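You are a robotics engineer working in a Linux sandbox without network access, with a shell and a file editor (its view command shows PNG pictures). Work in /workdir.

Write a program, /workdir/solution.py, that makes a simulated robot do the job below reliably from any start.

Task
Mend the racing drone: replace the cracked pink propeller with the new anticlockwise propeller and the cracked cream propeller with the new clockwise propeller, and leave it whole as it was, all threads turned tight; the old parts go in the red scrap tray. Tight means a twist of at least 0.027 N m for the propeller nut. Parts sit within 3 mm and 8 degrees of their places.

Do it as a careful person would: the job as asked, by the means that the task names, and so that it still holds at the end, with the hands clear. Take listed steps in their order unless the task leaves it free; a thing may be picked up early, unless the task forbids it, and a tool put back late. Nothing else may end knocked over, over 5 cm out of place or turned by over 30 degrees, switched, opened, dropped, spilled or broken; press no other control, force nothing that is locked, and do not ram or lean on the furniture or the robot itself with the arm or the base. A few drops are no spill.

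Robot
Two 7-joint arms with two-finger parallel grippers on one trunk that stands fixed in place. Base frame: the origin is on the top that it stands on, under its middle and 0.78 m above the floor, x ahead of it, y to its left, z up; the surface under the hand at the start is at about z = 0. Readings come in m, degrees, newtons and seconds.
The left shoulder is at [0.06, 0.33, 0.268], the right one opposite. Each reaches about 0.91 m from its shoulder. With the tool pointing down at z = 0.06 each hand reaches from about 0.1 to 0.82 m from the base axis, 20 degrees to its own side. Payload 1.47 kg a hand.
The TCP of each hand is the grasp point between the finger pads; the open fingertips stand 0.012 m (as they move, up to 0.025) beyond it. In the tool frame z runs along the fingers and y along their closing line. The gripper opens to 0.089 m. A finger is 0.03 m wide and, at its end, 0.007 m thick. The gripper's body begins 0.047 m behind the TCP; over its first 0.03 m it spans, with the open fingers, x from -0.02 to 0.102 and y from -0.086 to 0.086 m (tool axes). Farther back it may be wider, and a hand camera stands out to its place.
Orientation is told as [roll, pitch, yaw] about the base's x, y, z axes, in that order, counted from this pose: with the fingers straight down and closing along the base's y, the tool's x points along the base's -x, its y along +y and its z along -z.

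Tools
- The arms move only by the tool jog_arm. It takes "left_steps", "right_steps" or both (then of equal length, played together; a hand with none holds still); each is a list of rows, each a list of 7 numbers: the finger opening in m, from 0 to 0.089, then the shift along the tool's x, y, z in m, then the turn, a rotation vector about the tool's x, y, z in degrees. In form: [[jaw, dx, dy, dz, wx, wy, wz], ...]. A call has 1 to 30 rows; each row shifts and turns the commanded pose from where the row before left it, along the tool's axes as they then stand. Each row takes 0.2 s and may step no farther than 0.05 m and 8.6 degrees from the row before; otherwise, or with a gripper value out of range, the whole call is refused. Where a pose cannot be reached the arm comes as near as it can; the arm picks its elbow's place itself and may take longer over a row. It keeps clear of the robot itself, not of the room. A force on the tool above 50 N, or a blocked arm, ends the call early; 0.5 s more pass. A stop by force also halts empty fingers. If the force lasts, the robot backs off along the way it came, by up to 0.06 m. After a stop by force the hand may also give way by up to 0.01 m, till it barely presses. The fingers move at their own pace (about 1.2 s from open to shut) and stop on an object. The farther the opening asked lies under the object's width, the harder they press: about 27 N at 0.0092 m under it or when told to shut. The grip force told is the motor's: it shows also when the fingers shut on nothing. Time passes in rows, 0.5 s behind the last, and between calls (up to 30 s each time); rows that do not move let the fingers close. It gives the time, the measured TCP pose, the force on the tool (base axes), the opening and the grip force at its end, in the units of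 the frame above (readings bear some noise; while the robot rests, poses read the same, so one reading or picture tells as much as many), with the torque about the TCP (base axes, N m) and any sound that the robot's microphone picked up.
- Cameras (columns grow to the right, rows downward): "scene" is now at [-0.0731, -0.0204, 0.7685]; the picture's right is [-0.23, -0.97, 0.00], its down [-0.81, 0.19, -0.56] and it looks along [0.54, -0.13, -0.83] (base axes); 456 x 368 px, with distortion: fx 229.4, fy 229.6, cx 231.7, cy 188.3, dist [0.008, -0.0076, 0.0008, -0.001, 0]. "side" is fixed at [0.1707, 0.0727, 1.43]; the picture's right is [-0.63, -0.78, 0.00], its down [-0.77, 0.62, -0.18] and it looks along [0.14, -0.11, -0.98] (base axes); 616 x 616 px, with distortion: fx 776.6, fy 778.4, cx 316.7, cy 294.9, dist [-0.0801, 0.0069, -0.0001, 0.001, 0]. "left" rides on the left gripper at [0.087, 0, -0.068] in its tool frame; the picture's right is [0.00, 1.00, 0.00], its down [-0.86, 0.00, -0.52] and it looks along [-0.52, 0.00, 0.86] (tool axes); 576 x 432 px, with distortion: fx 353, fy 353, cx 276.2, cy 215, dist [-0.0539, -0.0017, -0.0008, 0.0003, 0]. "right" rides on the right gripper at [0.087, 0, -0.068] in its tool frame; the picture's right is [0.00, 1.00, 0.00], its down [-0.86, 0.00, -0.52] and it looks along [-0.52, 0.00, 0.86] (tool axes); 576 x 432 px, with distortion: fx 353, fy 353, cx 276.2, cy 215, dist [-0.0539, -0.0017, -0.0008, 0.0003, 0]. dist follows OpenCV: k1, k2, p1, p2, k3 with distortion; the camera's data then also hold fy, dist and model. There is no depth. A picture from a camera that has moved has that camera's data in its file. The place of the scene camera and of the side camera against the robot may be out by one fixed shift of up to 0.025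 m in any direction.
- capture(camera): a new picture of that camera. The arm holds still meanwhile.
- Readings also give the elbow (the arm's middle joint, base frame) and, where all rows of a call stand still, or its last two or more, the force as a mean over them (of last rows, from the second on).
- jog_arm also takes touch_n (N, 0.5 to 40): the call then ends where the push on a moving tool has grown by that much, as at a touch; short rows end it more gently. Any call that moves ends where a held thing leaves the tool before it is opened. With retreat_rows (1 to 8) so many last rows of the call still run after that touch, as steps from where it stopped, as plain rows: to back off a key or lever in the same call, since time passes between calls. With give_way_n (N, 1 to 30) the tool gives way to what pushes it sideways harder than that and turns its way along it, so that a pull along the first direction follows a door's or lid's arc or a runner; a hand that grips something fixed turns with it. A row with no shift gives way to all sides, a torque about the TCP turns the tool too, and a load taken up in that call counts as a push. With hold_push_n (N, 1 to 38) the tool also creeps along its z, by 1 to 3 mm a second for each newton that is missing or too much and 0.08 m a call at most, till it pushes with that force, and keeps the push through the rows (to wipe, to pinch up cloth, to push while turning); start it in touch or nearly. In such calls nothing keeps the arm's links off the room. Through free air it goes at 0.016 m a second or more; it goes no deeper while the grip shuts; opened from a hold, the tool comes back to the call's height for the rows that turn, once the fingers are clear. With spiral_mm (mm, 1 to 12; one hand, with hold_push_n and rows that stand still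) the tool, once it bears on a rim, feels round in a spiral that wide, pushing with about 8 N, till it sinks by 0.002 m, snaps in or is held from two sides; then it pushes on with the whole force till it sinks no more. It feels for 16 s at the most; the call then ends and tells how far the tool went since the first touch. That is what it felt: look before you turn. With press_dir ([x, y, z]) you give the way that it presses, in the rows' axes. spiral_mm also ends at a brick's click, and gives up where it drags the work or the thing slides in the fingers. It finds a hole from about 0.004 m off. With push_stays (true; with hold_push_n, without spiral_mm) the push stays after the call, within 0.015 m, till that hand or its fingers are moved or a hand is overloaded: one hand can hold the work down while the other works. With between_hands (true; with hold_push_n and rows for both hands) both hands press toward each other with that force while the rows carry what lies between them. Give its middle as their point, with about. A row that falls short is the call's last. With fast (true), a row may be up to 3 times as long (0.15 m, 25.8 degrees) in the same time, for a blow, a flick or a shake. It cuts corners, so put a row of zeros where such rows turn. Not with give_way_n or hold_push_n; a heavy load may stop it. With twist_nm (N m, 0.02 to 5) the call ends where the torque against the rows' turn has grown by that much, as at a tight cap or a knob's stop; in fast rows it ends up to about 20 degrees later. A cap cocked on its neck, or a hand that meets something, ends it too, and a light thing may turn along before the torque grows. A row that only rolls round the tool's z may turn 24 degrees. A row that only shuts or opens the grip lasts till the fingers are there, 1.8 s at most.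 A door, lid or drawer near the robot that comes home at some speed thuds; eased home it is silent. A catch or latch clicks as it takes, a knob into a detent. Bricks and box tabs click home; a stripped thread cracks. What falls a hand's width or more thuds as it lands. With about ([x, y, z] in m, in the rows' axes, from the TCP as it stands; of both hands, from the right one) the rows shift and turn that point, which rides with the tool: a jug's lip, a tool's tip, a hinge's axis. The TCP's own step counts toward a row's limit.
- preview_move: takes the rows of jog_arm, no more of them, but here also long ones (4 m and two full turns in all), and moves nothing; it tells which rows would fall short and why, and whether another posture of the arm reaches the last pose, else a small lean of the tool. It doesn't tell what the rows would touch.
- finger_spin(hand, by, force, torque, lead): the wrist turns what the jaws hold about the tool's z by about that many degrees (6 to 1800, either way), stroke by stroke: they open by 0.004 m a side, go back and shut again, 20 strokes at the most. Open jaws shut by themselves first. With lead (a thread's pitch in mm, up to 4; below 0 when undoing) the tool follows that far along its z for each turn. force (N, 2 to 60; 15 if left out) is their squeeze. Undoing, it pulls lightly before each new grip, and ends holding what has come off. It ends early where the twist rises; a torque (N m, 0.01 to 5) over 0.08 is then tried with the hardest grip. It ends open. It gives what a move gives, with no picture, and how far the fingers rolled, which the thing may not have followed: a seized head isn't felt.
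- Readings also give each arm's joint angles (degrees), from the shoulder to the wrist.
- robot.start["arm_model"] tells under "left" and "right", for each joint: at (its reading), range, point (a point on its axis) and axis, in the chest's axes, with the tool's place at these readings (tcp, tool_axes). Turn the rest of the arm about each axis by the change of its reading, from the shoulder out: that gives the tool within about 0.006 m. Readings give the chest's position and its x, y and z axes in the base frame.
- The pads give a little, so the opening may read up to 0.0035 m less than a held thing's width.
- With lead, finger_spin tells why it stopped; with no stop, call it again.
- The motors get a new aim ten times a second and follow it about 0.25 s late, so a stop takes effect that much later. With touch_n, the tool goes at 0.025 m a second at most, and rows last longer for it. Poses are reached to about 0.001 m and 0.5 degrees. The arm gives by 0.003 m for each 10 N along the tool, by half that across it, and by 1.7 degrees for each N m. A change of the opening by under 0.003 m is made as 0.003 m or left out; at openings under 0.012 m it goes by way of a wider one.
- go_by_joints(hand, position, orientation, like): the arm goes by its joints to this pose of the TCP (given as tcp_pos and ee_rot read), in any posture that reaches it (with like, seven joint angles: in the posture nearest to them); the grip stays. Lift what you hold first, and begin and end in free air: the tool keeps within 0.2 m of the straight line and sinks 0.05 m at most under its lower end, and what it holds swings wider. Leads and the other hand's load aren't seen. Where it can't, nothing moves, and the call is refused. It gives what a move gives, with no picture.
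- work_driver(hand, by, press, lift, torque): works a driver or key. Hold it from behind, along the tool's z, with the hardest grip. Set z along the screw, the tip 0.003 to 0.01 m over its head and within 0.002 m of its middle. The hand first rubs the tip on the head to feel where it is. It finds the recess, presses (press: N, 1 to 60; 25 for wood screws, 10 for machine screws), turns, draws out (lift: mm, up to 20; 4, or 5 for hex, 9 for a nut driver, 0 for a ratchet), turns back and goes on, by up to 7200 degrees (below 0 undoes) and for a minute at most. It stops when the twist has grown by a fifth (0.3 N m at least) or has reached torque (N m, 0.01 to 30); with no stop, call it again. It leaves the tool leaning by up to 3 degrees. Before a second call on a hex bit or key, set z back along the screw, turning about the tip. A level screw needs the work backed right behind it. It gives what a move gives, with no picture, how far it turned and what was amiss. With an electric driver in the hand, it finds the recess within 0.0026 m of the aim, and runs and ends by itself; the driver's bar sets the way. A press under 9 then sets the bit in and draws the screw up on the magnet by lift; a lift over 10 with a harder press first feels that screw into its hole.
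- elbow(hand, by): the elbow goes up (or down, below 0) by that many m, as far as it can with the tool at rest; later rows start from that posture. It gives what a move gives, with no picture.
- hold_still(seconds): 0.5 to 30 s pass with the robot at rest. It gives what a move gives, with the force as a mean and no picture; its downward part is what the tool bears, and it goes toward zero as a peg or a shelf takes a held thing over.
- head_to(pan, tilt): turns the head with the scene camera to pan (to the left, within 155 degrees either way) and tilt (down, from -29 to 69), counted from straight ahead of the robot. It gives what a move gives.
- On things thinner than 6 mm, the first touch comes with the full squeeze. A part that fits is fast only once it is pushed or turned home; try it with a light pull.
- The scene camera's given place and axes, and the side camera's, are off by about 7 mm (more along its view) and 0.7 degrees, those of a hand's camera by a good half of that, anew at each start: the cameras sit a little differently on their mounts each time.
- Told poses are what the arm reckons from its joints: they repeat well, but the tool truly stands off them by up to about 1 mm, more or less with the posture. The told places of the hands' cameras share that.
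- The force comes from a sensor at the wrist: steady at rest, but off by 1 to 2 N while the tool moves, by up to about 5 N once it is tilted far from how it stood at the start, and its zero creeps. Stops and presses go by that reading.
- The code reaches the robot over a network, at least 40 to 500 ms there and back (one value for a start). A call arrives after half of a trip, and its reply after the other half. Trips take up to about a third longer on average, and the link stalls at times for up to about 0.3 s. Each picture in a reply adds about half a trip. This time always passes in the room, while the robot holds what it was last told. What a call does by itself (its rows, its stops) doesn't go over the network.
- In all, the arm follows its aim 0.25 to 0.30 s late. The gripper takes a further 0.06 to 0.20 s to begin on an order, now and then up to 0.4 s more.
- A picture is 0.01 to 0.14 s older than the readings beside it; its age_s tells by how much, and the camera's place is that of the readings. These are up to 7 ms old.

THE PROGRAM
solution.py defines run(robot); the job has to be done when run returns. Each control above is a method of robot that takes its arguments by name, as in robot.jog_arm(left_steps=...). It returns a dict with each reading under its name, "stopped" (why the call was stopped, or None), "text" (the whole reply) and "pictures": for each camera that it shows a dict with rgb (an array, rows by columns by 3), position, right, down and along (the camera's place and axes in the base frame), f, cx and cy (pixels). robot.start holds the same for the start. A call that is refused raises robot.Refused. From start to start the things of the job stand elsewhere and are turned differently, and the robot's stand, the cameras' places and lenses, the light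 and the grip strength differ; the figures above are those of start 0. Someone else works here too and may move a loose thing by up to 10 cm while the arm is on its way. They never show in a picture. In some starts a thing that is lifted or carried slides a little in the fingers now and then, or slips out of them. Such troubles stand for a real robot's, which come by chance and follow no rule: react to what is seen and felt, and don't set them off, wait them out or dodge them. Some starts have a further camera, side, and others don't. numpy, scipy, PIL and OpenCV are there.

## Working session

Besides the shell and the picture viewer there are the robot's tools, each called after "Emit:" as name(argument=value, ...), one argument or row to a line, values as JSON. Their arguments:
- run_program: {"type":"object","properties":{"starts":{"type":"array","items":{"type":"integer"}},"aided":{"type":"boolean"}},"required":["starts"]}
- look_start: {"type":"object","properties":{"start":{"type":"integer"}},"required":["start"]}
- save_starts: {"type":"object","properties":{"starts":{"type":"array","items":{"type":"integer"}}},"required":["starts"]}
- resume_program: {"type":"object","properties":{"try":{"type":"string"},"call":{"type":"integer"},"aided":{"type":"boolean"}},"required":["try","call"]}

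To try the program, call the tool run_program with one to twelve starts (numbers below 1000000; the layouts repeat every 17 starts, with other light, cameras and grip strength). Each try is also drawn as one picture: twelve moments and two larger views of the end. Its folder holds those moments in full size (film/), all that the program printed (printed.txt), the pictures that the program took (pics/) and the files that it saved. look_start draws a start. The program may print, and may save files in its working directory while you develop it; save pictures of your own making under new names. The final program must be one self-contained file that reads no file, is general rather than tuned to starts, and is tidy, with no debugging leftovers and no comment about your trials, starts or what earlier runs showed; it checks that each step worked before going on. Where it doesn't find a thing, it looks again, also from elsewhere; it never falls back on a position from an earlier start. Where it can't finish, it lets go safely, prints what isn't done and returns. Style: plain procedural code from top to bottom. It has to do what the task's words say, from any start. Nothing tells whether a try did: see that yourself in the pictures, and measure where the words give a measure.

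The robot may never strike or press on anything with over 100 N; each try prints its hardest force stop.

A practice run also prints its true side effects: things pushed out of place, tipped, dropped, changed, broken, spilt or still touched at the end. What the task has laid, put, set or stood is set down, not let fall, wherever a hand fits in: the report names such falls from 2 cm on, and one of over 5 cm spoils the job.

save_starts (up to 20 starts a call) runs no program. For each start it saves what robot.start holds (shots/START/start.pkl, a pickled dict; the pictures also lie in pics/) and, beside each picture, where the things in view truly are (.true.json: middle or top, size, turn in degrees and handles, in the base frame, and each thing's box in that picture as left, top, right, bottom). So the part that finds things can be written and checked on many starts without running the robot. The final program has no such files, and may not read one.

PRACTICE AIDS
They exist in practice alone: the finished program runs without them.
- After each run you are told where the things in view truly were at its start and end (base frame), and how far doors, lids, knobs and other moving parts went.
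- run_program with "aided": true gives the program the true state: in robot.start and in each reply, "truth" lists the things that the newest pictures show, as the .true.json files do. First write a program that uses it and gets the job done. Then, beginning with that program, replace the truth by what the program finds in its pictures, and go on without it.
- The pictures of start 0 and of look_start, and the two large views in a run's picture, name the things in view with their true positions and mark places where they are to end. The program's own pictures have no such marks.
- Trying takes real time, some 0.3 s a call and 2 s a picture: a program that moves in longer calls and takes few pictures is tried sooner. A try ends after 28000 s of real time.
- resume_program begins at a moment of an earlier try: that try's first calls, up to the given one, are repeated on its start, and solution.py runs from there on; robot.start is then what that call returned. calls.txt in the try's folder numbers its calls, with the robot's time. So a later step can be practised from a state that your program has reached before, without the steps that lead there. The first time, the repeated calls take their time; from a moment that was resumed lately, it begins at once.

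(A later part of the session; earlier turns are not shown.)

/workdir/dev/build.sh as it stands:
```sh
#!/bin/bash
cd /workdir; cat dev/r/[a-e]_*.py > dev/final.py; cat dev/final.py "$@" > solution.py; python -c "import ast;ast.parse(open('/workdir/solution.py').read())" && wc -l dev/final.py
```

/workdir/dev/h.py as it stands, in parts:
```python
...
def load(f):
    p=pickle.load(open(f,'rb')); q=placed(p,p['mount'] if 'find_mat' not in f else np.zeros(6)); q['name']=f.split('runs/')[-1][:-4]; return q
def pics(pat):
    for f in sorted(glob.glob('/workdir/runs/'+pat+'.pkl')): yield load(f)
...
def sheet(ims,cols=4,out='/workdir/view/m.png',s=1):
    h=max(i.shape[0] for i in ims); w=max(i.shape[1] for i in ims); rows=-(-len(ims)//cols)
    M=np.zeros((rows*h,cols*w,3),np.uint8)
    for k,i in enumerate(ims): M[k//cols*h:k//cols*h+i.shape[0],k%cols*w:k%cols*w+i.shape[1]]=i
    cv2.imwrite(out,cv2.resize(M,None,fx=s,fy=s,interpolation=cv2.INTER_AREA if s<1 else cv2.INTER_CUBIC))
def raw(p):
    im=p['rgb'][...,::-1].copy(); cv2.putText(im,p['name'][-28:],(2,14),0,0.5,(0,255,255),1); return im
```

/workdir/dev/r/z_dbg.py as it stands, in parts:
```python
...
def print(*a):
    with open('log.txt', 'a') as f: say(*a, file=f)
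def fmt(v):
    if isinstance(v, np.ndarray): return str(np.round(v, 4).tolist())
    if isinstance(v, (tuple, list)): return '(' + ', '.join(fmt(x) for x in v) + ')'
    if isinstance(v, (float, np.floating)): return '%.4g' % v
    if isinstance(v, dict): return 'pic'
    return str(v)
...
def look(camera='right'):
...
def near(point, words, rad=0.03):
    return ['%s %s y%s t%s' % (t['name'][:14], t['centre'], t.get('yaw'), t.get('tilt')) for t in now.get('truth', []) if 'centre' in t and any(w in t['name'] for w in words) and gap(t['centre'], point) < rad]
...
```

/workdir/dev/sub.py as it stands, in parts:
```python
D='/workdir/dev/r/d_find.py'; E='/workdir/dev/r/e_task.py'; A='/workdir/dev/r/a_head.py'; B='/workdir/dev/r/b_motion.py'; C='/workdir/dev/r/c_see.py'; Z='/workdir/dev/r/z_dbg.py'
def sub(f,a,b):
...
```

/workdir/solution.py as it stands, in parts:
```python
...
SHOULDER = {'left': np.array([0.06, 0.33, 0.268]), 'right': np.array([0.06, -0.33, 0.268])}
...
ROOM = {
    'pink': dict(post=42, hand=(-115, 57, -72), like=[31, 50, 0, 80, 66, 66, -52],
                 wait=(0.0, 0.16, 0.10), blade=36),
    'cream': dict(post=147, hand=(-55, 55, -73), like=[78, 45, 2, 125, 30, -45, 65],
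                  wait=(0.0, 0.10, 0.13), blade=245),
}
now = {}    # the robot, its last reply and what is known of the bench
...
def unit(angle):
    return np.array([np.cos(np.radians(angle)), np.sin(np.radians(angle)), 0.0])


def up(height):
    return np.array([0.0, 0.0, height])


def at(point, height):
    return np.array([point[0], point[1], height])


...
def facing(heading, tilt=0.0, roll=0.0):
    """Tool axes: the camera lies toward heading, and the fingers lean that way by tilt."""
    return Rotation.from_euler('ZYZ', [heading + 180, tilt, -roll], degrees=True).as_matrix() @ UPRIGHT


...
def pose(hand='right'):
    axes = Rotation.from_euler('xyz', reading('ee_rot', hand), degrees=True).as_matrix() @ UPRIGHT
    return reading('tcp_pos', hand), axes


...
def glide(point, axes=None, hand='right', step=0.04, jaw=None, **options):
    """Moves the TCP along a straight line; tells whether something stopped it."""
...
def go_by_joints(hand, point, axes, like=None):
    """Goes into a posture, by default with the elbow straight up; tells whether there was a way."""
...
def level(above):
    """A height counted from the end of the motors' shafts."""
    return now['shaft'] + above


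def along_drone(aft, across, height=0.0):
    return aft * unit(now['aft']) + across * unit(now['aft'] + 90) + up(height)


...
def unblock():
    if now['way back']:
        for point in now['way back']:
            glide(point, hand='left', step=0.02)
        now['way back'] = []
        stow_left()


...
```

```bash
cd /workdir; grep -H "While\|Stopped\|Traceback" runs/040_*/log.txt | cut -c1-200; echo; cut -c1-200 runs/040_start9/log.txt | grep -v "see_motor True" | sed -n 8,70p
```

```text
runs/040_start123/log.txt:While tightening the pink nut: the fingers do not get down to the loose nut.
runs/040_start16/log.txt:While taking off the cream nut: the left hand does not get between the blades.
runs/040_start16/log.txt:While taking off the cream nut: the left hand does not get between the blades.
runs/040_start16/log.txt:While taking off the cream nut: the left hand does not get between the blades.
runs/040_start16/log.txt:While taking off the cream nut: the left hand does not get between the blades.
runs/040_start16/log.txt:While taking off the cream nut: the left hand does not get between the blades.
runs/040_start16/log.txt:Stopped: five attempts have failed. Not done: taking off the cream nut; scrapping the cracked cream propeller; fitting the new cream propeller; tightening the cream nut.
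runs/040_start9/log.txt:While scrapping the cracked pink propeller: the propeller slipped out of the fingers.
runs/040_start9/log.txt:While scrapping the cracked pink propeller: the fingers do not get hold of the propeller.
runs/040_start9/log.txt:While scrapping the cracked pink propeller: the fingers do not get hold of the propeller.
runs/040_start9/log.txt:While scrapping the cracked pink propeller: the fingers do not get hold of the propeller.
runs/040_start9/log.txt:While scrapping the cracked pink propeller: the fingers do not get hold of the propeller.
runs/040_start9/log.txt:Stopped: five attempts have failed. Not done: scrapping the cracked pink propeller; fitting the new pink propeller; tightening the pink nut; taking off the cream nut; scrapping

   turn_rotor True t61 c38 [0.4747, -0.2835, 0.0905] h-89 w0.0304 F[0.5, 0.6, -0.1] T0.00
   block  t72 c41 [0.4746, -0.2838, 0.0903] h-89 w0.0304 F[0.2, 0.8, 0.0] T0.00
   touch True t188 c68 [0.4147, -0.3502, 0.0286] h-68 w0.0082 F[-0.1, 0.2, 0.1] T0.01
   park_nut  t191 c70 [0.4145, -0.35, 0.0782] h-68 w0.0246 F[-0.3, 0.2, -0.4] T0.00
== scrap_prop (pink) t198 c73 [0.4144, -0.35, 0.0778] h-68 w0.0246 F[-0.2, 0.4, -0.1] T0.00
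   find_tray  [0.2985, -0.555, 0.025]
   touch False t225 c86 [0.5006, -0.2726, 0.0455] h113 w0.0889 F[-0.2, 0.0, 0.2] T0.00
   take_prop  t227 c87 [0.4992, -0.2732, 0.0468] h113 w0.0807 F[-3.4, -1.0, 4.4] T0.00
    !! t232 c89 [0.4977, -0.268, 0.0702] h128 w0.0807 F[-0.4, 0.0, -0.1] T0.00 jog_arm  ['heard: pop']
    !! t238 c91 [0.2979, -0.5548, 0.0706] h-0 w0.0698 F[0.2, 0.5, 0.0] T0.00 jog_arm stopped in row 16 (right hand): the held thing left the tool; the commanded pose is now th []
While scrapping the cracked pink propeller: the propeller slipped out of the fingers.
== let_go () t238 c91 [0.2979, -0.5548, 0.0706] h-0 w0.0698 F[0.2, 0.5, 0.0] T0.00
== scrap_prop (pink) t241 c93 [0.2978, -0.5549, 0.0922] h-0 w0.0885 F[-0.3, -0.3, 0.0] T0.01
   find_tray  [0.2989, -0.555, 0.025]
   find_loose ([0.3984, -0.4924, 0.024], 146.8, [0.3003, -0.5541, 0.3607]) ['cracked pink p [0.396, -0.483, 0.017] y54.0 t25']
   find_hub ([0.399, -0.4915, 0.0095], 0.2447) guess [0.4017, -0.4929, 0.0095] ['cracked pink p [0.396, -0.483, 0.017] y54.0 t25']
   touch False t270 c109 [0.3995, -0.517, 0.0226] h2 w0.0885 F[-0.6, -0.1, -0.3] T0.00
While scrapping the cracked pink propeller: the fingers do not get hold of the propeller.
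== let_go () t271 c110 [0.3994, -0.5169, 0.0226] h2 w0.0718 F[-0.3, -0.1, -0.2] T0.01
== scrap_prop (pink) t275 c112 [0.3993, -0.5166, 0.0928] h2 w0.0885 F[-0.2, 0.0, 0.1] T0.01
   find_tray  [0.298, -0.5555, 0.025]
   find_loose ([0.4001, -0.4967, 0.024], 148, [0.3001, -0.5541, 0.3601]) ['cracked pink p [0.398, -0.488, 0.017] y56.0 t24']
   find_hub ([0.3995, -0.4966, 0.0095], 0.1958) guess [0.404, -0.4973, 0.0095] ['cracked pink p [0.398, -0.488, 0.017] y56.0 t24']
   touch False t304 c128 [0.4008, -0.5211, 0.0225] h3 w0.0889 F[-0.2, 0.2, -0.4] T0.00
While scrapping the cracked pink propeller: the fingers do not get hold of the propeller.
== let_go () t306 c129 [0.4009, -0.5211, 0.0226] h3 w0.0718 F[-0.1, 0.3, -0.3] T0.01
== scrap_prop (pink) t310 c131 [0.4007, -0.521, 0.0933] h3 w0.0889 F[0.4, -0.2, -0.9] T0.00
   find_tray  [0.2981, -0.5565, 0.025]
   find_loose ([0.4002, -0.4985, 0.024], 147.8, [0.2999, -0.5543, 0.3605]) ['cracked pink p [0.398, -0.49, 0.017] y56.0 t24']
   find_hub ([0.4013, -0.4986, 0.0095], 0.1966) guess [0.4043, -0.4992, 0.0095] ['cracked pink p [0.398, -0.49, 0.017] y56.0 t24']
   touch False t339 c147 [0.4027, -0.5237, 0.023] h3 w0.0885 F[0.1, 0.1, -0.4] T0.02
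While scrapping the cracked pink propeller: the fingers do not get hold of the propeller.
== let_go () t340 c148 [0.4029, -0.5226, 0.0228] h3 w0.0718 F[0.3, 0.1, -0.3] T0.01
== scrap_prop (pink) t344 c150 [0.4024, -0.523, 0.0928] h3 w0.0885 F[-0.2, -0.1, -0.4] T0.01
   find_tray  [0.298, -0.5566, 0.025]
   find_loose ([0.3977, -0.5047, 0.024], 268.3, [0.2997, -0.5537, 0.3605]) ['cracked pink p [0.398, -0.491, 0.017] y56.0 t24']
   find_hub ([0.4012, -0.4987, 0.0095], 0.2009) guess [0.4042, -0.4991, 0.0095] ['cracked pink p [0.398, -0.491, 0.017] y56.0 t24']
   touch False t373 c166 [0.4029, -0.5238, 0.0232] h2 w0.0889 F[0.2, 0.1, -0.4] T0.02
While scrapping the cracked pink propeller: the fingers do not get hold of the propeller.
== let_go () t375 c167 [0.4029, -0.5239, 0.0233] h3 w0.0722 F[0.4, -0.1, -0.2] T0.01
Stopped: five attempts have failed. Not done: scrapping the cracked pink propeller; fitting the new pink propeller; tightening the pink nut; taking off the cream nut; scrapping the cracked cream prope
END t383 c173 [0.3429, -0.3433, 0.297] h-3 w0.0889 F[0.3, -0.7, -0.1] T0.07
clockwise prop [0.461, -0.098, 0.035] y-88.0 t0
anticlockwise  [0.332, -0.098, 0.035] y-88.0 t0
propeller nut [0.472, -0.104, 0.041] y-88.0 t0
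propeller nut [0.413, -0.349, 0.007] y-8.0 t0
propeller nut [0.336, -0.11, 0.041] y-88.0 t0
propeller nut [0.344, -0.289, 0.041] y-88.0 t0
cracked pink p [0.398, -0.491, 0.017] y56.0 t24
cracked cream  [0.351, -0.28, 0.035] y-88.0 t0
```

```bash
cd /workdir && cut -c1-200 runs/040_start16/log.txt | grep -v "see_motor True" | sed -n '/remove_nut (cream)/,$p' | head -40
```

```text
== remove_nut (cream) t504 c225 [0.4229, -0.388, 0.0804] h-104 w0.0000 F[0.6, 0.4, 0.5] T-0.01
   touch True t515 c233 [0.2895, -0.3928, 0.0708] h-109 w0.0000 F[0.3, 0.2, 1.2] T-0.02
   feel_top 0.0467 t515 c234 [0.2894, -0.3934, 0.0811] h-109 w0.0000 F[0.7, 0.6, 0.7] T-0.02
   touch False t520 c238 [0.2891, -0.3935, 0.0659] h-106 w0.0241 F[0.3, 0.6, 0.9] T-0.01
   turn_rotor True t525 c243 [0.289, -0.3935, 0.0894] h-111 w0.0304 F[0.6, 0.3, 0.4] T-0.02
While taking off the cream nut: the left hand does not get between the blades.
== let_go () t531 c246 [0.289, -0.3936, 0.0893] h-111 w0.0304 F[0.7, 0.4, 0.4] T-0.01
== remove_nut (cream) t540 c251 [0.289, -0.3935, 0.0912] h-111 w0.0244 F[0.6, 0.6, 0.6] T-0.02
   touch False t544 c255 [0.2887, -0.3931, 0.0651] h-118 w0.0241 F[0.4, 0.5, 0.8] T-0.01
   turn_rotor True t548 c260 [0.2885, -0.393, 0.0898] h-110 w0.0304 F[0.5, 0.6, 0.6] T-0.01
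While taking off the cream nut: the left hand does not get between the blades.
== let_go () t555 c263 [0.2887, -0.393, 0.0898] h-110 w0.0304 F[0.6, 0.4, 0.7] T-0.01
== remove_nut (cream) t563 c268 [0.2886, -0.3931, 0.0916] h-110 w0.0244 F[0.6, 0.8, 0.4] T-0.01
   touch False t567 c272 [0.2886, -0.3928, 0.0652] h-112 w0.0244 F[0.8, 0.5, 0.8] T-0.01
   turn_rotor True t572 c277 [0.2878, -0.3926, 0.0897] h-110 w0.0304 F[0.7, 0.8, 0.5] T-0.01
While taking off the cream nut: the left hand does not get between the blades.
== let_go () t579 c280 [0.2879, -0.3924, 0.0896] h-110 w0.0304 F[0.6, 0.9, 0.5] T-0.01
== remove_nut (cream) t587 c285 [0.2881, -0.3924, 0.0915] h-110 w0.0244 F[0.4, 0.9, 0.8] T-0.02
   touch False t591 c289 [0.2881, -0.3929, 0.0648] h-115 w0.0241 F[0.4, 0.8, 0.8] T-0.01
   turn_rotor True t596 c294 [0.288, -0.3922, 0.0902] h-110 w0.0304 F[0.6, 0.8, 0.5] T-0.02
While taking off the cream nut: the left hand does not get between the blades.
== let_go () t602 c297 [0.2881, -0.3922, 0.09] h-110 w0.0304 F[0.5, 1.0, 0.6] T-0.02
== remove_nut (cream) t610 c302 [0.2881, -0.3922, 0.0919] h-110 w0.0244 F[0.5, 0.9, 0.6] T-0.02
   touch False t615 c306 [0.2876, -0.3926, 0.0649] h-114 w0.0241 F[0.5, 0.8, 0.8] T-0.01
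   turn_rotor True t619 c311 [0.2872, -0.3922, 0.0898] h-110 w0.0304 F[0.3, 0.9, 0.7] T-0.02
While taking off the cream nut: the left hand does not get between the blades.
== let_go () t626 c314 [0.2873, -0.3922, 0.0896] h-110 w0.0304 F[0.3, 0.9, 0.5] T-0.01
Stopped: five attempts have failed. Not done: taking off the cream nut; scrapping the cracked cream propeller; fitting the new cream propeller; tightening the cream nut.
END t638 c323 [0.2909, -0.4349, 0.2972] h-24 w0.0244 F[0.7, -0.4, 1.3] T-0.01
clockwise prop [0.41, -0.204, 0.035] y-90.0 t0
anticlockwise  [0.412, -0.384, 0.035] y91.0 t0
anticlockwise  [0.281, -0.2, 0.035] y-90.0 t0
propeller nut [0.421, -0.21, 0.041] y-90.0 t0
propeller nut [0.422, -0.388, 0.041] y-20.0 t0
propeller nut [0.285, -0.212, 0.041] y-90.0 t0
propeller nut [0.288, -0.391, 0.041] y-108.0 t0
cracked pink p [0.24, -0.641, 0.008] y171.0 t0
cracked cream  [0.298, -0.385, 0.035] y-109.0 t0
```

```bash
cd /workdir && python - <<'EOF'
exec(open('/workdir/dev/h.py').read())
P=list(pics('040_start9/*_find_loose'))[:1]+list(pics('040_start9/*_pick_prop'))[:1]
sheet([raw(p) for p in P],2,s=1.2)
EOF
sed -n 240,250p runs/040_start16/calls.txt; ls runs/040_start16 | grep -v pkl; head -c 600 runs/038_start16/log.txt; ls dev
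```

```text
240 522.5 s jog_arm
241 523.7 s jog_arm
242 524.9 s jog_arm
243 524.9 s capture
244 529.6 s go_by_joints
245 530.6 s jog_arm
246 531.4 s jog_arm
247 532.3 s jog_arm
248 533.1 s jog_arm
249 533.9 s jog_arm
250 534.9 s jog_arm
calls.txt
film
film.png
log.txt
pics
printed.txt
solution.py
      [('propeller nu', [0.289, -0.387, 0.041], -90.0, [0.037, 0.045], 0), ('cracked crea', [0.296, -0.378, 0.035], -90.0, [0.031, 0.039], 0), ('front left m', [0.289, -0.387, 0.022], -0.0, None, None)]
rotor -12 t15 [0.2889, -0.3872, 0.0656] h257 F [0.0, 0.3, -0.1] T 0.0 w 0.0081 L [-0.1, -0.1, -0.2]   
cream (-0.04, 0.08, 0.11)
   refused it found no way there; nothing moved
cream (-0.04, 0.13, 0.11)
block False [-0.00764487  0.02925092  0.01366059] [ 96.8  48.5  -7.6 108.9  51.4 -34.6  56.1] [0.0371 0.077  0.4231]
cream (-0.02, 0.18, 0.11)
block False [-0.00124487  0.02125092  0.00846059] [build.sh
c2.py
c3.py
c4.py
cal.py
common.py
e1.py
e10.py
e11.py
e12.py
e13.py
e14.py
e15.py
e16.py
e17.py
e18.py
e19.py
e2.py
e20.py
e21.py
e22.py
e23.py
e24.py
e26.py
e27.py
e28.py
e3.py
e30.py
e31.py
e4.py
e5.py
e6.py
e7.py
e8.py
e9.py
final.py
h.py
k1.py
k2.py
k3.py
k4.py
k5.py
k6.py
k7.py
lib0.py
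m1.py
mont.py
offs.pkl
p
q
r
sub.py
v1.py
v2.py
v3.py
v9.py
w1.py
w2.py
w3.py
w4.py
w5.py
w6.py
w7.py
x1.py
x2.py
x3.py
x4.py
x5.py
x6.py
x7.py
x8.py
```

View /workdir/view/m.png

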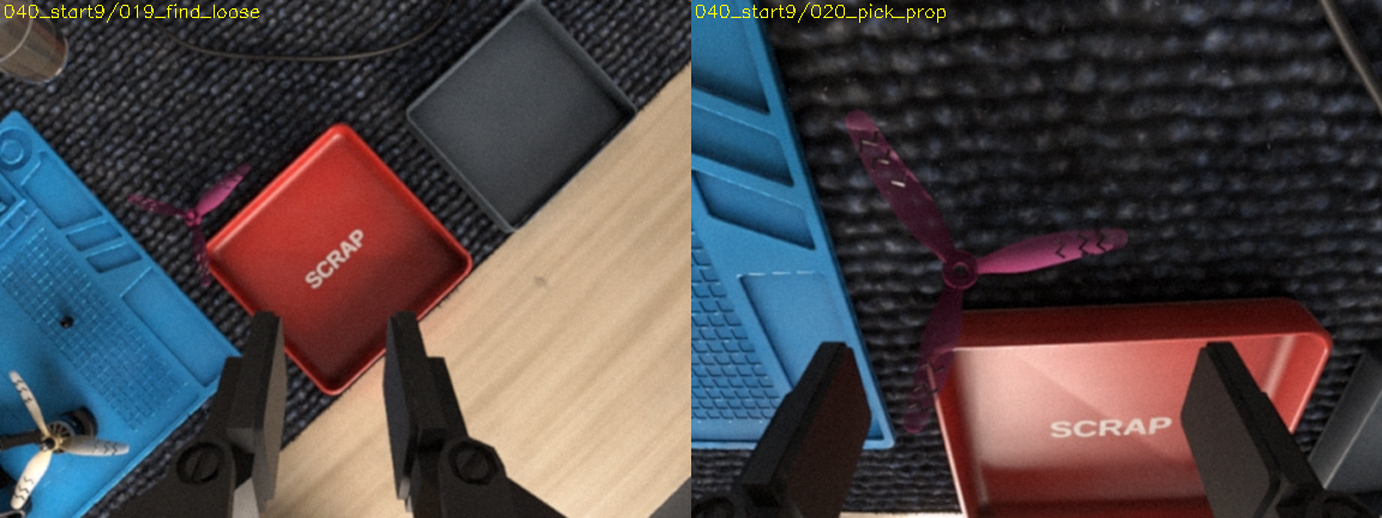

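```bash
cd /workdir && cat > dev/mk.py <<'EOF'
"""mk.py RUN SHOT testfile : builds solution.py resumed at the picture SHOT of RUN; prints the call number"""
import sys,glob,pickle,subprocess,numpy as np
run,shot,test=sys.argv[1:4]
f=glob.glob('/workdir/runs/%s/%03d_*.pkl'%(run,int(shot)))[0]
n=pickle.load(open(f,'rb'))['now']
np.set_printoptions(precision=8)
s='\n\narray=np.array\nNOW='+repr(n)+'''
def resume(robot):
    now.update(NOW); now['robot']=robot; now['reply']=robot.start if 'right_tcp_pos' in robot.start else None
    if now['reply'] is None: now['reply']=robot.hold_still(seconds=0.5)
'''+open(test).read()
open('/tmp/test_part.py','w').write(s)
subprocess.run(['dev/build.sh','dev/r/z_dbg.py','/tmp/test_part.py'])
print(f,'call',n['calls'])
EOF
ls runs/040_start16/*.pkl | sed 's/.*\///' | tail -14 | tr '\n' ' '
cat > dev/t1.py <<'EOF'
def TEST(robot):
    resume(robot)
    kind='cream'
    room = ROOM[kind]
    print(now['cream'],now['aft'])
    axes = facing(now['aft'] + room['hand'][0], *room['hand'][1:])
    point = at(now[kind] + 0.056 * unit(now['aft'] + room['post']), level(-0.018)) - 0.025 * axes[:, 2]
    print('point',point,'z',axes[:,2],'wrist dist',np.linalg.norm(point-0.24*axes[:,2]-SHOULDER['left']))
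    for shift in ((0, 0, 0), (-0.02, 0.08, -0.02), (-0.04, -0.02, -0.02), (-0.04, 0.03, -0.02), (0, 0.12, -0.01)):
        wait = point + along_drone(*np.add(room['wait'], shift))
        ok=go_by_joints('left', wait, axes, room['like'])
        print(shift,ok,now['reply']['left_joint angles'],now['reply']['left_elbow'])
        if ok:
            now['way back'] = [point - 0.02 * axes[:, 2] + up(0.04), wait]
            s=glide(now['way back'][0], axes, 'left', jaw=0.0); print(s,pose('left')[0]-now['way back'][0],now['reply']['left_joint angles'],now['reply']['text'][:300])
            s=glide(point, axes, 'left', step=0.005, touch_n=4); print(s,pose('left')[0]-point,now['reply']['left_joint angles'],now['reply']['text'][:300])
            look('scene')
            unblock()
    print(robot.start.get('arm_model',{}).get('left'))
EOF
python dev/mk.py 040_start16 37 dev/t1.py
```

```text
035_start_nut.pkl 036_visit.pkl 037_visit.pkl 038_visit.pkl 039_visit.pkl 040_visit.pkl 041_visit.pkl 042_visit.pkl 043_visit.pkl 044_visit.pkl 045_visit.pkl 046_visit.pkl 047_visit.pkl 048_run.pkl 1042 dev/final.py
/workdir/runs/040_start16/037_visit.pkl call 230
```

```bash
cd /workdir && python dev/mk.py 040_start16 39 dev/t1.py
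```

```text
1042 dev/final.py
/workdir/runs/040_start16/039_visit.pkl call 243
```

Emit:
resume_program(
  try="040_start16",
  call=243,
  aided=true,
)

```text
start 16: the program ran to its end; ended at 568 s after 23 calls; force stops 0; side effects: none; picture: runs/041_start16/film.png
truly, at the start (base frame, m): clockwise propeller middle [0.411, -0.2, 0.035], turned -90.0 degrees; anticlockwise propeller middle [0.451, 0.123, 0.024], turned -70.0 degrees; anticlockwise propeller middle [0.282, -0.196, 0.035], turned -90.0 degrees; clockwise propeller middle [0.491, -0.001, 0.024], turned -70.0 degrees; propeller nut middle [0.422, -0.206, 0.041], turned -90.0 degrees; propeller nut middle [0.423, -0.384, 0.041], turned -90.0 degrees; propeller nut middle [0.286, -0.208, 0.041], turned -90.0 degrees; propeller nut middle [0.289, -0.387, 0.041], turned -90.0 degrees; cracked pink propeller middle [0.433, -0.388, 0.035], turned -90.0 degrees; cracked cream propeller middle [0.296, -0.378, 0.035], turned -90.0 degrees; red scrap tray top [0.245, -0.655, 0.004], turned -90.0 degrees; coiled cable middle [0.638, -0.544, 0.467], turned -4.0 degrees; propeller stand middle [0.451, 0.052, 0.015], turned -70.0 degrees; spare nut middle [0.313, 0.062, 0.006], turned -67.0 degrees; spare nut middle [0.334, 0.077, 0.006], turned -43.0 degrees; rear right motor middle [0.422, -0.206, 0.022], turned to -0.0 degrees (shut 0.0, open 360.0)
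truly, at the end (base frame, m): clockwise propeller middle [0.411, -0.204, 0.035], turned -89.0 degrees; anticlockwise propeller middle [0.414, -0.384, 0.035], turned 91.0 degrees; anticlockwise propeller middle [0.282, -0.201, 0.035], turned -89.0 degrees; clockwise propeller middle [0.491, -0.003, 0.024], turned -70.0 degrees; propeller nut middle [0.421, -0.21, 0.041], turned -89.0 degrees; propeller nut middle [0.424, -0.388, 0.041], turned -20.0 degrees; propeller nut middle [0.285, -0.213, 0.041], turned -89.0 degrees; propeller nut middle [0.29, -0.392, 0.041], turned -116.0 degrees; cracked pink propeller middle [0.24, -0.641, 0.008], turned 171.0 degrees; cracked cream propeller middle [0.3, -0.388, 0.035], turned -116.0 degrees; red scrap tray top [0.245, -0.655, 0.004], turned -90.0 degrees; front left motor middle [0.29, -0.392, 0.022], turned to -26.7 degrees (shut 0.0, open 360.0); racing drone middle [0.353, -0.301, 0.047], turned -89.0 degrees; rear left motor middle [0.424, -0.388, 0.022], turned to 118.9 degrees (shut 0.0, open 360.0); battery connector middle [0.365, -0.264, 0.055], turned to 67.1 degrees (shut 0.0, open 82.0); silicone repair mat middle [0.383, -0.316, 0.004], turned -90.0 degrees
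truly, parts that move: rear right motor turns from 0 (shut) to 360 (open) degrees: -0 at the start, -0 to -0 on the way, -0 at the end; battery connector turns from 0 (shut) to 82 (open) degrees: 67.1 at the start, 67.1 to 67.1 on the way, 67.1 at the end; front right motor turns from 0 (shut) to 360 (open) degrees: -0 at the start, -0 to -0 on the way, 0 at the end; front left motor turns from 0 (shut) to 360 (open) degrees: -0 at the start, -26.7 to -0 on the way, -26.7 at the end; rear left motor turns from 0 (shut) to 360 (open) degrees: -0 at the start, -25.4 to 158.9 on the way, 118.9 at the end; second screw box lid turns from 0 (shut) to 150 (open) degrees: -0 at the start, -0 to -0 on the way, -0 at the end; third screw box lid turns from 0 (shut) to 150 (open) degrees: -0 at the start, -0 to -0 on the way, -0 at the end; first screw box lid turns from 0 (shut) to 150 (open) degrees: -0 at the start, -0 to -0 on the way, -0 at the end
```

```bash
cd /workdir && cut -c1-520 runs/041_start16/log.txt; cut -c1-260 runs/038_start16/log.txt | grep -v "^   *\[" | head -30; ls dev/q dev/p; grep -l "def ik\|def fk" dev/*.py dev/*/*.py
```

```text
[ 0.28934023 -0.3934327   0.        ] 2.143418792332854
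point [ 0.22890147 -0.34838661  0.04303941] z [ 0.49461402 -0.65296787 -0.57357644] wrist dist 0.5313052145786965
(0, 0, 0) True [109.2, 25.1, -19.6, 125.6, 61.4, -28.7, 45.9] [0.0211, 0.164, 0.5121]
False [0.00379081 0.05872726 0.05288906] [107.3, 32.4, -18.1, 119.5, 60.1, -28.3, 48.7] t: 530.3
left_tcp_pos: [0.2228, -0.2766, 0.1474]
left_ee_rot: [53.8, 13.9, -153.0]
left_ft_force: [0.0, 1.4, -1.8]
left_torque: [-0.27, -0.15, -0.06]
left_width: 0.0
left_grasp_force: 22.7
left_joint angles: [107.3, 32.4, -18.1, 119.5, 60.1, -28.3, 48.7]
left_elbow: [0.016, 0.1349, 0.4888]
left hand
False [-0.00560147  0.07068661  0.10236059] [107.0, 32.8, -17.9, 119.2, 59.6, -28.4, 49.1] t: 531.3
left_tcp_pos: [0.2233, -0.2777, 0.1454]
left_ee_rot: [53.8, 13.9, -153.0]
left_ft_force: [0.1, 1.6, -1.6]
left_torque: [-0.27, -0.13, -0.09]
left_width: 0.0
left_grasp_force: 22.4
left_joint angles: [107.0, 32.8, -17.9, 119.2, 59.6, -28.4, 49.1]
left_elbow: [0.0169, 0.1331, 0.4869]
left han
(-0.02, 0.08, -0.02) False [-56.4, -44.0, -1.1, 149.8, -0.7, 74.3, -87.2] [-0.0329, 0.1921, 0.5151]
(-0.04, -0.02, -0.02) False [-56.4, -44.0, -1.1, 149.8, -0.7, 74.3, -87.2] [-0.0329, 0.1921, 0.5151]
(-0.04, 0.03, -0.02) True [110.8, 24.2, -14.3, 131.9, 62.8, -35.6, 49.6] [0.0131, 0.17, 0.5151]
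False [-0.01920919  0.06372726  0.03188906] [107.4, 34.6, -14.7, 120.1, 61.2, -32.1, 50.2] t: 543.2
left_tcp_pos: [0.1998, -0.2716, 0.1264]
left_ee_rot: [53.8, 14.1, -152.8]
left_ft_force: [0.0, 1.4, -1.7]
left_torque: [-0.26, -0.15, -0.06]
left_width: 0.0
left_grasp_force: 22.3
left_joint angles: [107.4, 34.6, -14.7, 120.1, 61.2, -32.1, 50.2]
left_elbow: [0.0112, 0.1271, 0.4802]
left han
False [-0.02780147  0.07218661  0.07846059] [106.8, 35.9, -14.5, 118.9, 60.7, -32.0, 50.8] t: 544.1
left_tcp_pos: [0.2011, -0.2762, 0.1215]
left_ee_rot: [53.8, 14.0, -152.8]
left_ft_force: [0.2, 1.4, -1.6]
left_torque: [-0.25, -0.13, -0.08]
left_width: 0.0
left_grasp_force: 22.7
left_joint angles: [106.8, 35.9, -14.5, 118.9, 60.7, -32.0, 50.8]
left_elbow: [0.011, 0.122, 0.4761]
left hand 
(0, 0.12, -0.01) True [58.0, 11.8, 34.1, 151.5, 52.5, -46.1, 49.7] [0.089, 0.228, 0.5462]
False [0.00129081 0.04572726 0.01448906] [70.8, 42.6, 25.8, 110.6, 60.6, -48.0, 30.0] t: 555.9
left_tcp_pos: [0.2203, -0.2896, 0.109]
left_ee_rot: [53.9, 13.9, -152.7]
left_ft_force: [0.2, 1.5, -2.1]
left_torque: [-0.3, -0.16, -0.08]
left_width: 0.0
left_grasp_force: 22.2
left_joint angles: [70.8, 42.6, 25.8, 110.6, 60.6, -48.0, 30.0]
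left_elbow: [0.1151, 0.102, 0.4521]
left hand out
False [-0.00260147  0.01498661  0.01766059] [74.5, 54.8, 22.4, 96.0, 59.7, -46.5, 27.6] t: 559.3
left_tcp_pos: [0.2263, -0.3334, 0.0607]
left_ee_rot: [53.9, 13.8, -152.7]
left_ft_force: [0.1, 1.4, -1.8]
left_torque: [-0.27, -0.15, -0.07]
left_width: 0.0
left_grasp_force: 22.5
left_joint angles: [74.5, 54.8, 22.4, 96.0, 59.7, -46.5, 27.6]
left_elbow: [0.1122, 0.0669, 0.3969]
left hand o
{'at': [37.05, 3.33, 11.71, 97.33, -0.71, 79.39, -131.06], 'range': [[-175.0, 175.0], [-116.0, 118.0], [-175.0, 175.0], [-3.0, 181.0], [-175.0, 175.0], [-95.0, 178.0], [-175.0, 175.0]], 'point': [[0.06, 0.33, 0.0], [0.06, 0.33, 0.0], [0.0736, 0.3198, 0.2925], [0.1081, 0.2803, 0.2896], [0.3396, 0.0167, 0.3028], [0.3396, 0.0167, 0.3028], [0.3897, -0.0406, 0.2059]], 'axis': [[0.0, 0.0, -1.0], [0.6026, 0.7981, 0.0], [-0.0463, 0.035, -0.9983], [0.7517, 0.6594, -0.0118], [-0.6466, 0.7404, 0.1836], [0.7532, 0.6578, 0.0004
rotor -12 t15 [0.2889, -0.3872, 0.0656] h257 F [0.0, 0.3, -0.1] T 0.0 w 0.0081 L [-0.1, -0.1, -0.2]   
cream (-0.04, 0.08, 0.11)
   refused it found no way there; nothing moved
cream (-0.04, 0.13, 0.11)
block False [-0.00764487  0.02925092  0.01366059] [ 96.8  48.5  -7.6 108.9  51.4 -34.6  56.1] [0.0371 0.077  0.4231]
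cream (-0.02, 0.18, 0.11)
block False [-0.00124487  0.02125092  0.00846059] [ 75.4  52.9  19.2 101.5  55.3 -45.6  34.3] [0.1099 0.071  0.405 ]
cream (0.0, 0.1, 0.13)
block False [-0.00564487  0.05065092  0.08346059] [ 94.7  35.9  -4.2 115.2  59.4 -33.5  44.2] [0.046  0.1161 0.475 ]
rotor -25 t70 [0.4229, -0.3838, 0.0654] h269 F [0.1, 0.1, -0.2] T -0.01 w 0.0081 L [0.0, 0.0, 0.1]   
pink (0, 0.16, 0.1)
block False [ 0.00019962 -0.00078931  0.00078402] [ 50.8  69.2  -8.6  54.4  78.3  58.5 -39.3] [0.2511 0.108  0.324 ]
pink (0, 0.22, 0.1)
block False [ 0.00029962 -0.00048931  0.00088402] [ 50.4  69.1  -7.9  54.5  77.7  58.3 -39.4] [0.252  0.1089 0.3238]
dev/p:
collect.py
dbg.py
motion.py
stub.py
task.py
x1.py
x2.py
x3.py

dev/q:
see0.py
see1.py
see2.py
dev/lib0.py
```

```bash
cd /workdir && cat > dev/t1.py <<'EOF'
def TEST(robot):
    resume(robot)
    kind='cream'
    room = ROOM[kind]
    for post,turn in ((147,0),(147,-10),(147,-18),(160,-18),(160,-28)):
      axes = facing(now['aft'] + room['hand'][0]+turn, *room['hand'][1:])
      point = at(now[kind] + 0.056 * unit(now['aft'] + post), level(-0.018)) - 0.025 * axes[:, 2]
      print('==',post,turn,'wrist',point-0.24*axes[:,2])
      for shift in ((0, 0, 0), (0, 0.12, -0.01)):
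        wait = point + along_drone(*np.add(room['wait'], shift))
        ok=go_by_joints('left', wait, axes, room['like'])
        print(shift,ok,now['reply']['left_joint angles'])
        if ok:
            now['way back'] = [point - 0.02 * axes[:, 2] + up(0.04), wait]
            s=glide(now['way back'][0], axes, 'left', jaw=0.0)
            s=glide(point, axes, 'left', step=0.005, touch_n=4); print('   ',s,fmt(pose('left')[0]-point),now['reply']['left_joint angles'],now['reply']['left_ft_force'],[l for l in now['reply']['text'].split('\n') if l.startswith('left hand')])
            look('scene'); print('   ',near(now[kind],['drone','nut'],0.15))
            unblock()
EOF
python dev/mk.py 040_start16 39 dev/t1.py
```

```text
1042 dev/final.py
/workdir/runs/040_start16/039_visit.pkl call 243
```

Emit:
resume_program(
  try="040_start16",
  call=243,
  aided=true,
)

```text
start 16: the program ran to its end; ended at 676 s after 64 calls; force stops 0; side effects: none; picture: runs/042_start16/film.png
truly, at the start (base frame, m): clockwise propeller middle [0.411, -0.2, 0.035], turned -90.0 degrees; anticlockwise propeller middle [0.451, 0.123, 0.024], turned -70.0 degrees; anticlockwise propeller middle [0.282, -0.196, 0.035], turned -90.0 degrees; clockwise propeller middle [0.491, -0.001, 0.024], turned -70.0 degrees; propeller nut middle [0.422, -0.206, 0.041], turned -90.0 degrees; propeller nut middle [0.423, -0.384, 0.041], turned -90.0 degrees; propeller nut middle [0.286, -0.208, 0.041], turned -90.0 degrees; propeller nut middle [0.289, -0.387, 0.041], turned -90.0 degrees; cracked pink propeller middle [0.433, -0.388, 0.035], turned -90.0 degrees; cracked cream propeller middle [0.296, -0.378, 0.035], turned -90.0 degrees; red scrap tray top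 [0.245, -0.655, 0.004], turned -90.0 degrees; coiled cable middle [0.638, -0.544, 0.467], turned -4.0 degrees; propeller stand middle [0.451, 0.052, 0.015], turned -70.0 degrees; spare nut middle [0.313, 0.062, 0.006], turned -67.0 degrees; spare nut middle [0.334, 0.077, 0.006], turned -43.0 degrees; rear right motor middle [0.422, -0.206, 0.022], turned to -0.0 degrees (shut 0.0, open 360.0)
truly, at the end (base frame, m): clockwise propeller middle [0.411, -0.204, 0.035], turned -89.0 degrees; anticlockwise propeller middle [0.414, -0.384, 0.035], turned 91.0 degrees; anticlockwise propeller middle [0.282, -0.201, 0.035], turned -89.0 degrees; clockwise propeller middle [0.491, -0.003, 0.024], turned -70.0 degrees; propeller nut middle [0.421, -0.21, 0.041], turned -89.0 degrees; propeller nut middle [0.424, -0.388, 0.041], turned -20.0 degrees; propeller nut middle [0.285, -0.213, 0.041], turned -89.0 degrees; propeller nut middle [0.29, -0.392, 0.041], turned -116.0 degrees; cracked pink propeller middle [0.24, -0.641, 0.008], turned 171.0 degrees; cracked cream propeller middle [0.3, -0.388, 0.035], turned -116.0 degrees; red scrap tray top [0.245, -0.655, 0.004], turned -90.0 degrees; front left motor middle [0.29, -0.392, 0.022], turned to -26.7 degrees (shut 0.0, open 360.0); racing drone middle [0.353, -0.301, 0.047], turned -89.0 degrees; rear left motor middle [0.424, -0.388, 0.022], turned to 118.9 degrees (shut 0.0, open 360.0); battery connector middle [0.365, -0.264, 0.055], turned to 67.1 degrees (shut 0.0, open 82.0); silicone repair mat middle [0.383, -0.316, 0.004], turned -90.0 degrees
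truly, parts that move: rear right motor turns from 0 (shut) to 360 (open) degrees: -0 at the start, -0 to -0 on the way, -0 at the end; front left motor turns from 0 (shut) to 360 (open) degrees: -26.7 at the start, -26.7 to -26.7 on the way, -26.7 at the end; rear left motor turns from 0 (shut) to 360 (open) degrees: 118.9 at the start, 118.9 to 118.9 on the way, 118.9 at the end; battery connector turns from 0 (shut) to 82 (open) degrees: 67.1 at the start, 67.1 to 67.1 on the way, 67.1 at the end; front right motor turns from 0 (shut) to 360 (open) degrees: 0 at the start, 0 to 0 on the way, 0 at the end
```

```bash
cd /workdir && cut -c1-400 runs/042_start16/log.txt
```

```text
== 147 0 wrist [ 0.1101941  -0.19167433  0.18069776]
(0, 0, 0) True [109.3, 25.4, -19.5, 125.2, 62.6, -28.8, 45.1]
    False [-0.0054, 0.0705, 0.1023] [107.2, 33.1, -18.0, 118.7, 61.1, -28.4, 48.1] [0.0, 1.2, -1.8] ['left hand out of reach, approached as far as the arm can: row 2 (row 2: the arm would meet the other arm; short by 0.005 m and 0.0 degrees)']
    ['propeller nut [0.424, -0.388, 0.041] y-20.0 t0', 'propeller nut [0.29, -0.392, 0.041] y-116.0 t0', 'racing drone [0.353, -0.301, 0.047] y-89.0 t0']
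(0, 0.12, -0.01) True [56.4, 12.0, 35.5, 151.9, 51.8, -46.9, 50.2]
    False [-0.0024, 0.0153, 0.0176] [85.3, 51.8, 7.6, 98.4, 60.8, -39.1, 36.8] [0.2, 1.5, -1.6] ["left hand out of reach, approached as far as the arm can: row 14 (row 14: the arm would meet the robot's body; short by 0.004 m and 0.0 degrees)"]
    ['propeller nut [0.424, -0.388, 0.041] y-20.0 t0', 'propeller nut [0.29, -0.392, 0.041] y-116.0 t0', 'racing drone [0.353, -0.301, 0.047] y-89.0 t0']
== 147 -10 wrist [ 0.14223286 -0.1715426   0.18069776]
(0, 0, 0) True [66.2, 21.5, 21.6, 131.0, 45.4, -34.6, 40.5]
    False [0.0002, -0.0001, -0.0006] [73.7, 53.7, 15.7, 101.9, 40.1, -38.6, 40.9] [0.0, 1.6, -1.7] []
    ['propeller nut [0.424, -0.388, 0.041] y-20.0 t0', 'propeller nut [0.29, -0.392, 0.041] y-116.0 t0', 'racing drone [0.353, -0.301, 0.047] y-89.0 t0']
(0, 0.12, -0.01) True [47.8, 7.4, 33.4, 158.4, 26.1, -42.1, 60.4]
    False [0.0009, 0.0006, 0.0004] [70.2, 54.6, 20.7, 101.2, 41.5, -40.4, 35.9] [0.0, 1.4, -1.6] []
    ['propeller nut [0.424, -0.388, 0.041] y-20.0 t0', 'propeller nut [0.29, -0.392, 0.041] y-116.0 t0', 'racing drone [0.353, -0.301, 0.047] y-89.0 t0']
== 147 -18 wrist [ 0.17008047 -0.15963964  0.18069776]
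(0, 0, 0) False [-56.4, -43.9, -1.0, 149.6, -0.6, 74.4, -87.1]
(0, 0.12, -0.01) True [34.3, 6.0, 36.2, 160.3, 2.4, -39.9, 67.9]
    False [0.0007, -0.0001, 0.0015] [64.6, 52.8, 20.5, 106.7, 23.8, -37.6, 43.7] [0.0, 1.4, -1.7] []
    ['propeller nut [0.424, -0.388, 0.041] y-20.0 t0', 'propeller nut [0.29, -0.392, 0.041] y-116.0 t0', 'racing drone [0.353, -0.301, 0.047] y-89.0 t0']
== 160 -18 wrist [ 0.16485157 -0.17118994  0.18069776]
(0, 0, 0) True [55.8, 21.5, 26.9, 133.1, 27.0, -31.2, 47.2]
    False [0.0004, 0.0005, 0.0006] [66.9, 53.7, 19.9, 103.6, 27.4, -36.1, 41.6] [-0.1, 1.4, -1.5] []
    ['propeller nut [0.424, -0.388, 0.041] y-20.0 t0', 'propeller nut [0.29, -0.392, 0.041] y-116.0 t0', 'racing drone [0.353, -0.301, 0.047] y-89.0 t0']
(0, 0.12, -0.01) True [39.5, 7.6, 33.6, 158.5, 6.2, -40.1, 66.0]
    False [0.001, -0.0002, -0.0001] [67.8, 53.5, 18.2, 103.7, 25.9, -35.7, 43.8] [-0.2, 1.5, -1.4] []
    ['propeller nut [0.424, -0.388, 0.041] y-20.0 t0', 'propeller nut [0.29, -0.392, 0.041] y-116.0 t0', 'racing drone [0.353, -0.301, 0.047] y-89.0 t0']
== 160 -28 wrist [ 0.20154329 -0.16194406  0.18069776]
(0, 0, 0) True [40.4, 22.5, 33.3, 134.8, -1.3, -27.9, 59.0]
    False [0.0002, -0.0006, 0.0007] [57.5, 53.6, 22.7, 106.6, 5.2, -32.1, 48.5] [-0.5, 1.4, -1.5] []
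    ['propeller nut [0.424, -0.388, 0.041] y-20.0 t0', 'propeller nut [0.29, -0.392, 0.041] y-116.0 t0', 'racing drone [0.353, -0.301, 0.047] y-89.0 t0']
(0, 0.12, -0.01) True [36.2, 8.4, 23.4, 156.7, -24.8, -39.3, 77.0]
    False [-0.0001, 0.0005, -0.0009] [62.3, 52.4, 15.4, 106.8, -0.4, -32.2, 58.1] [-0.5, 1.2, -1.4] []
    ['propeller nut [0.424, -0.388, 0.041] y-20.0 t0', 'propeller nut [0.29, -0.392, 0.041] y-116.0 t0', 'racing drone [0.353, -0.301, 0.047] y-89.0 t0']
```

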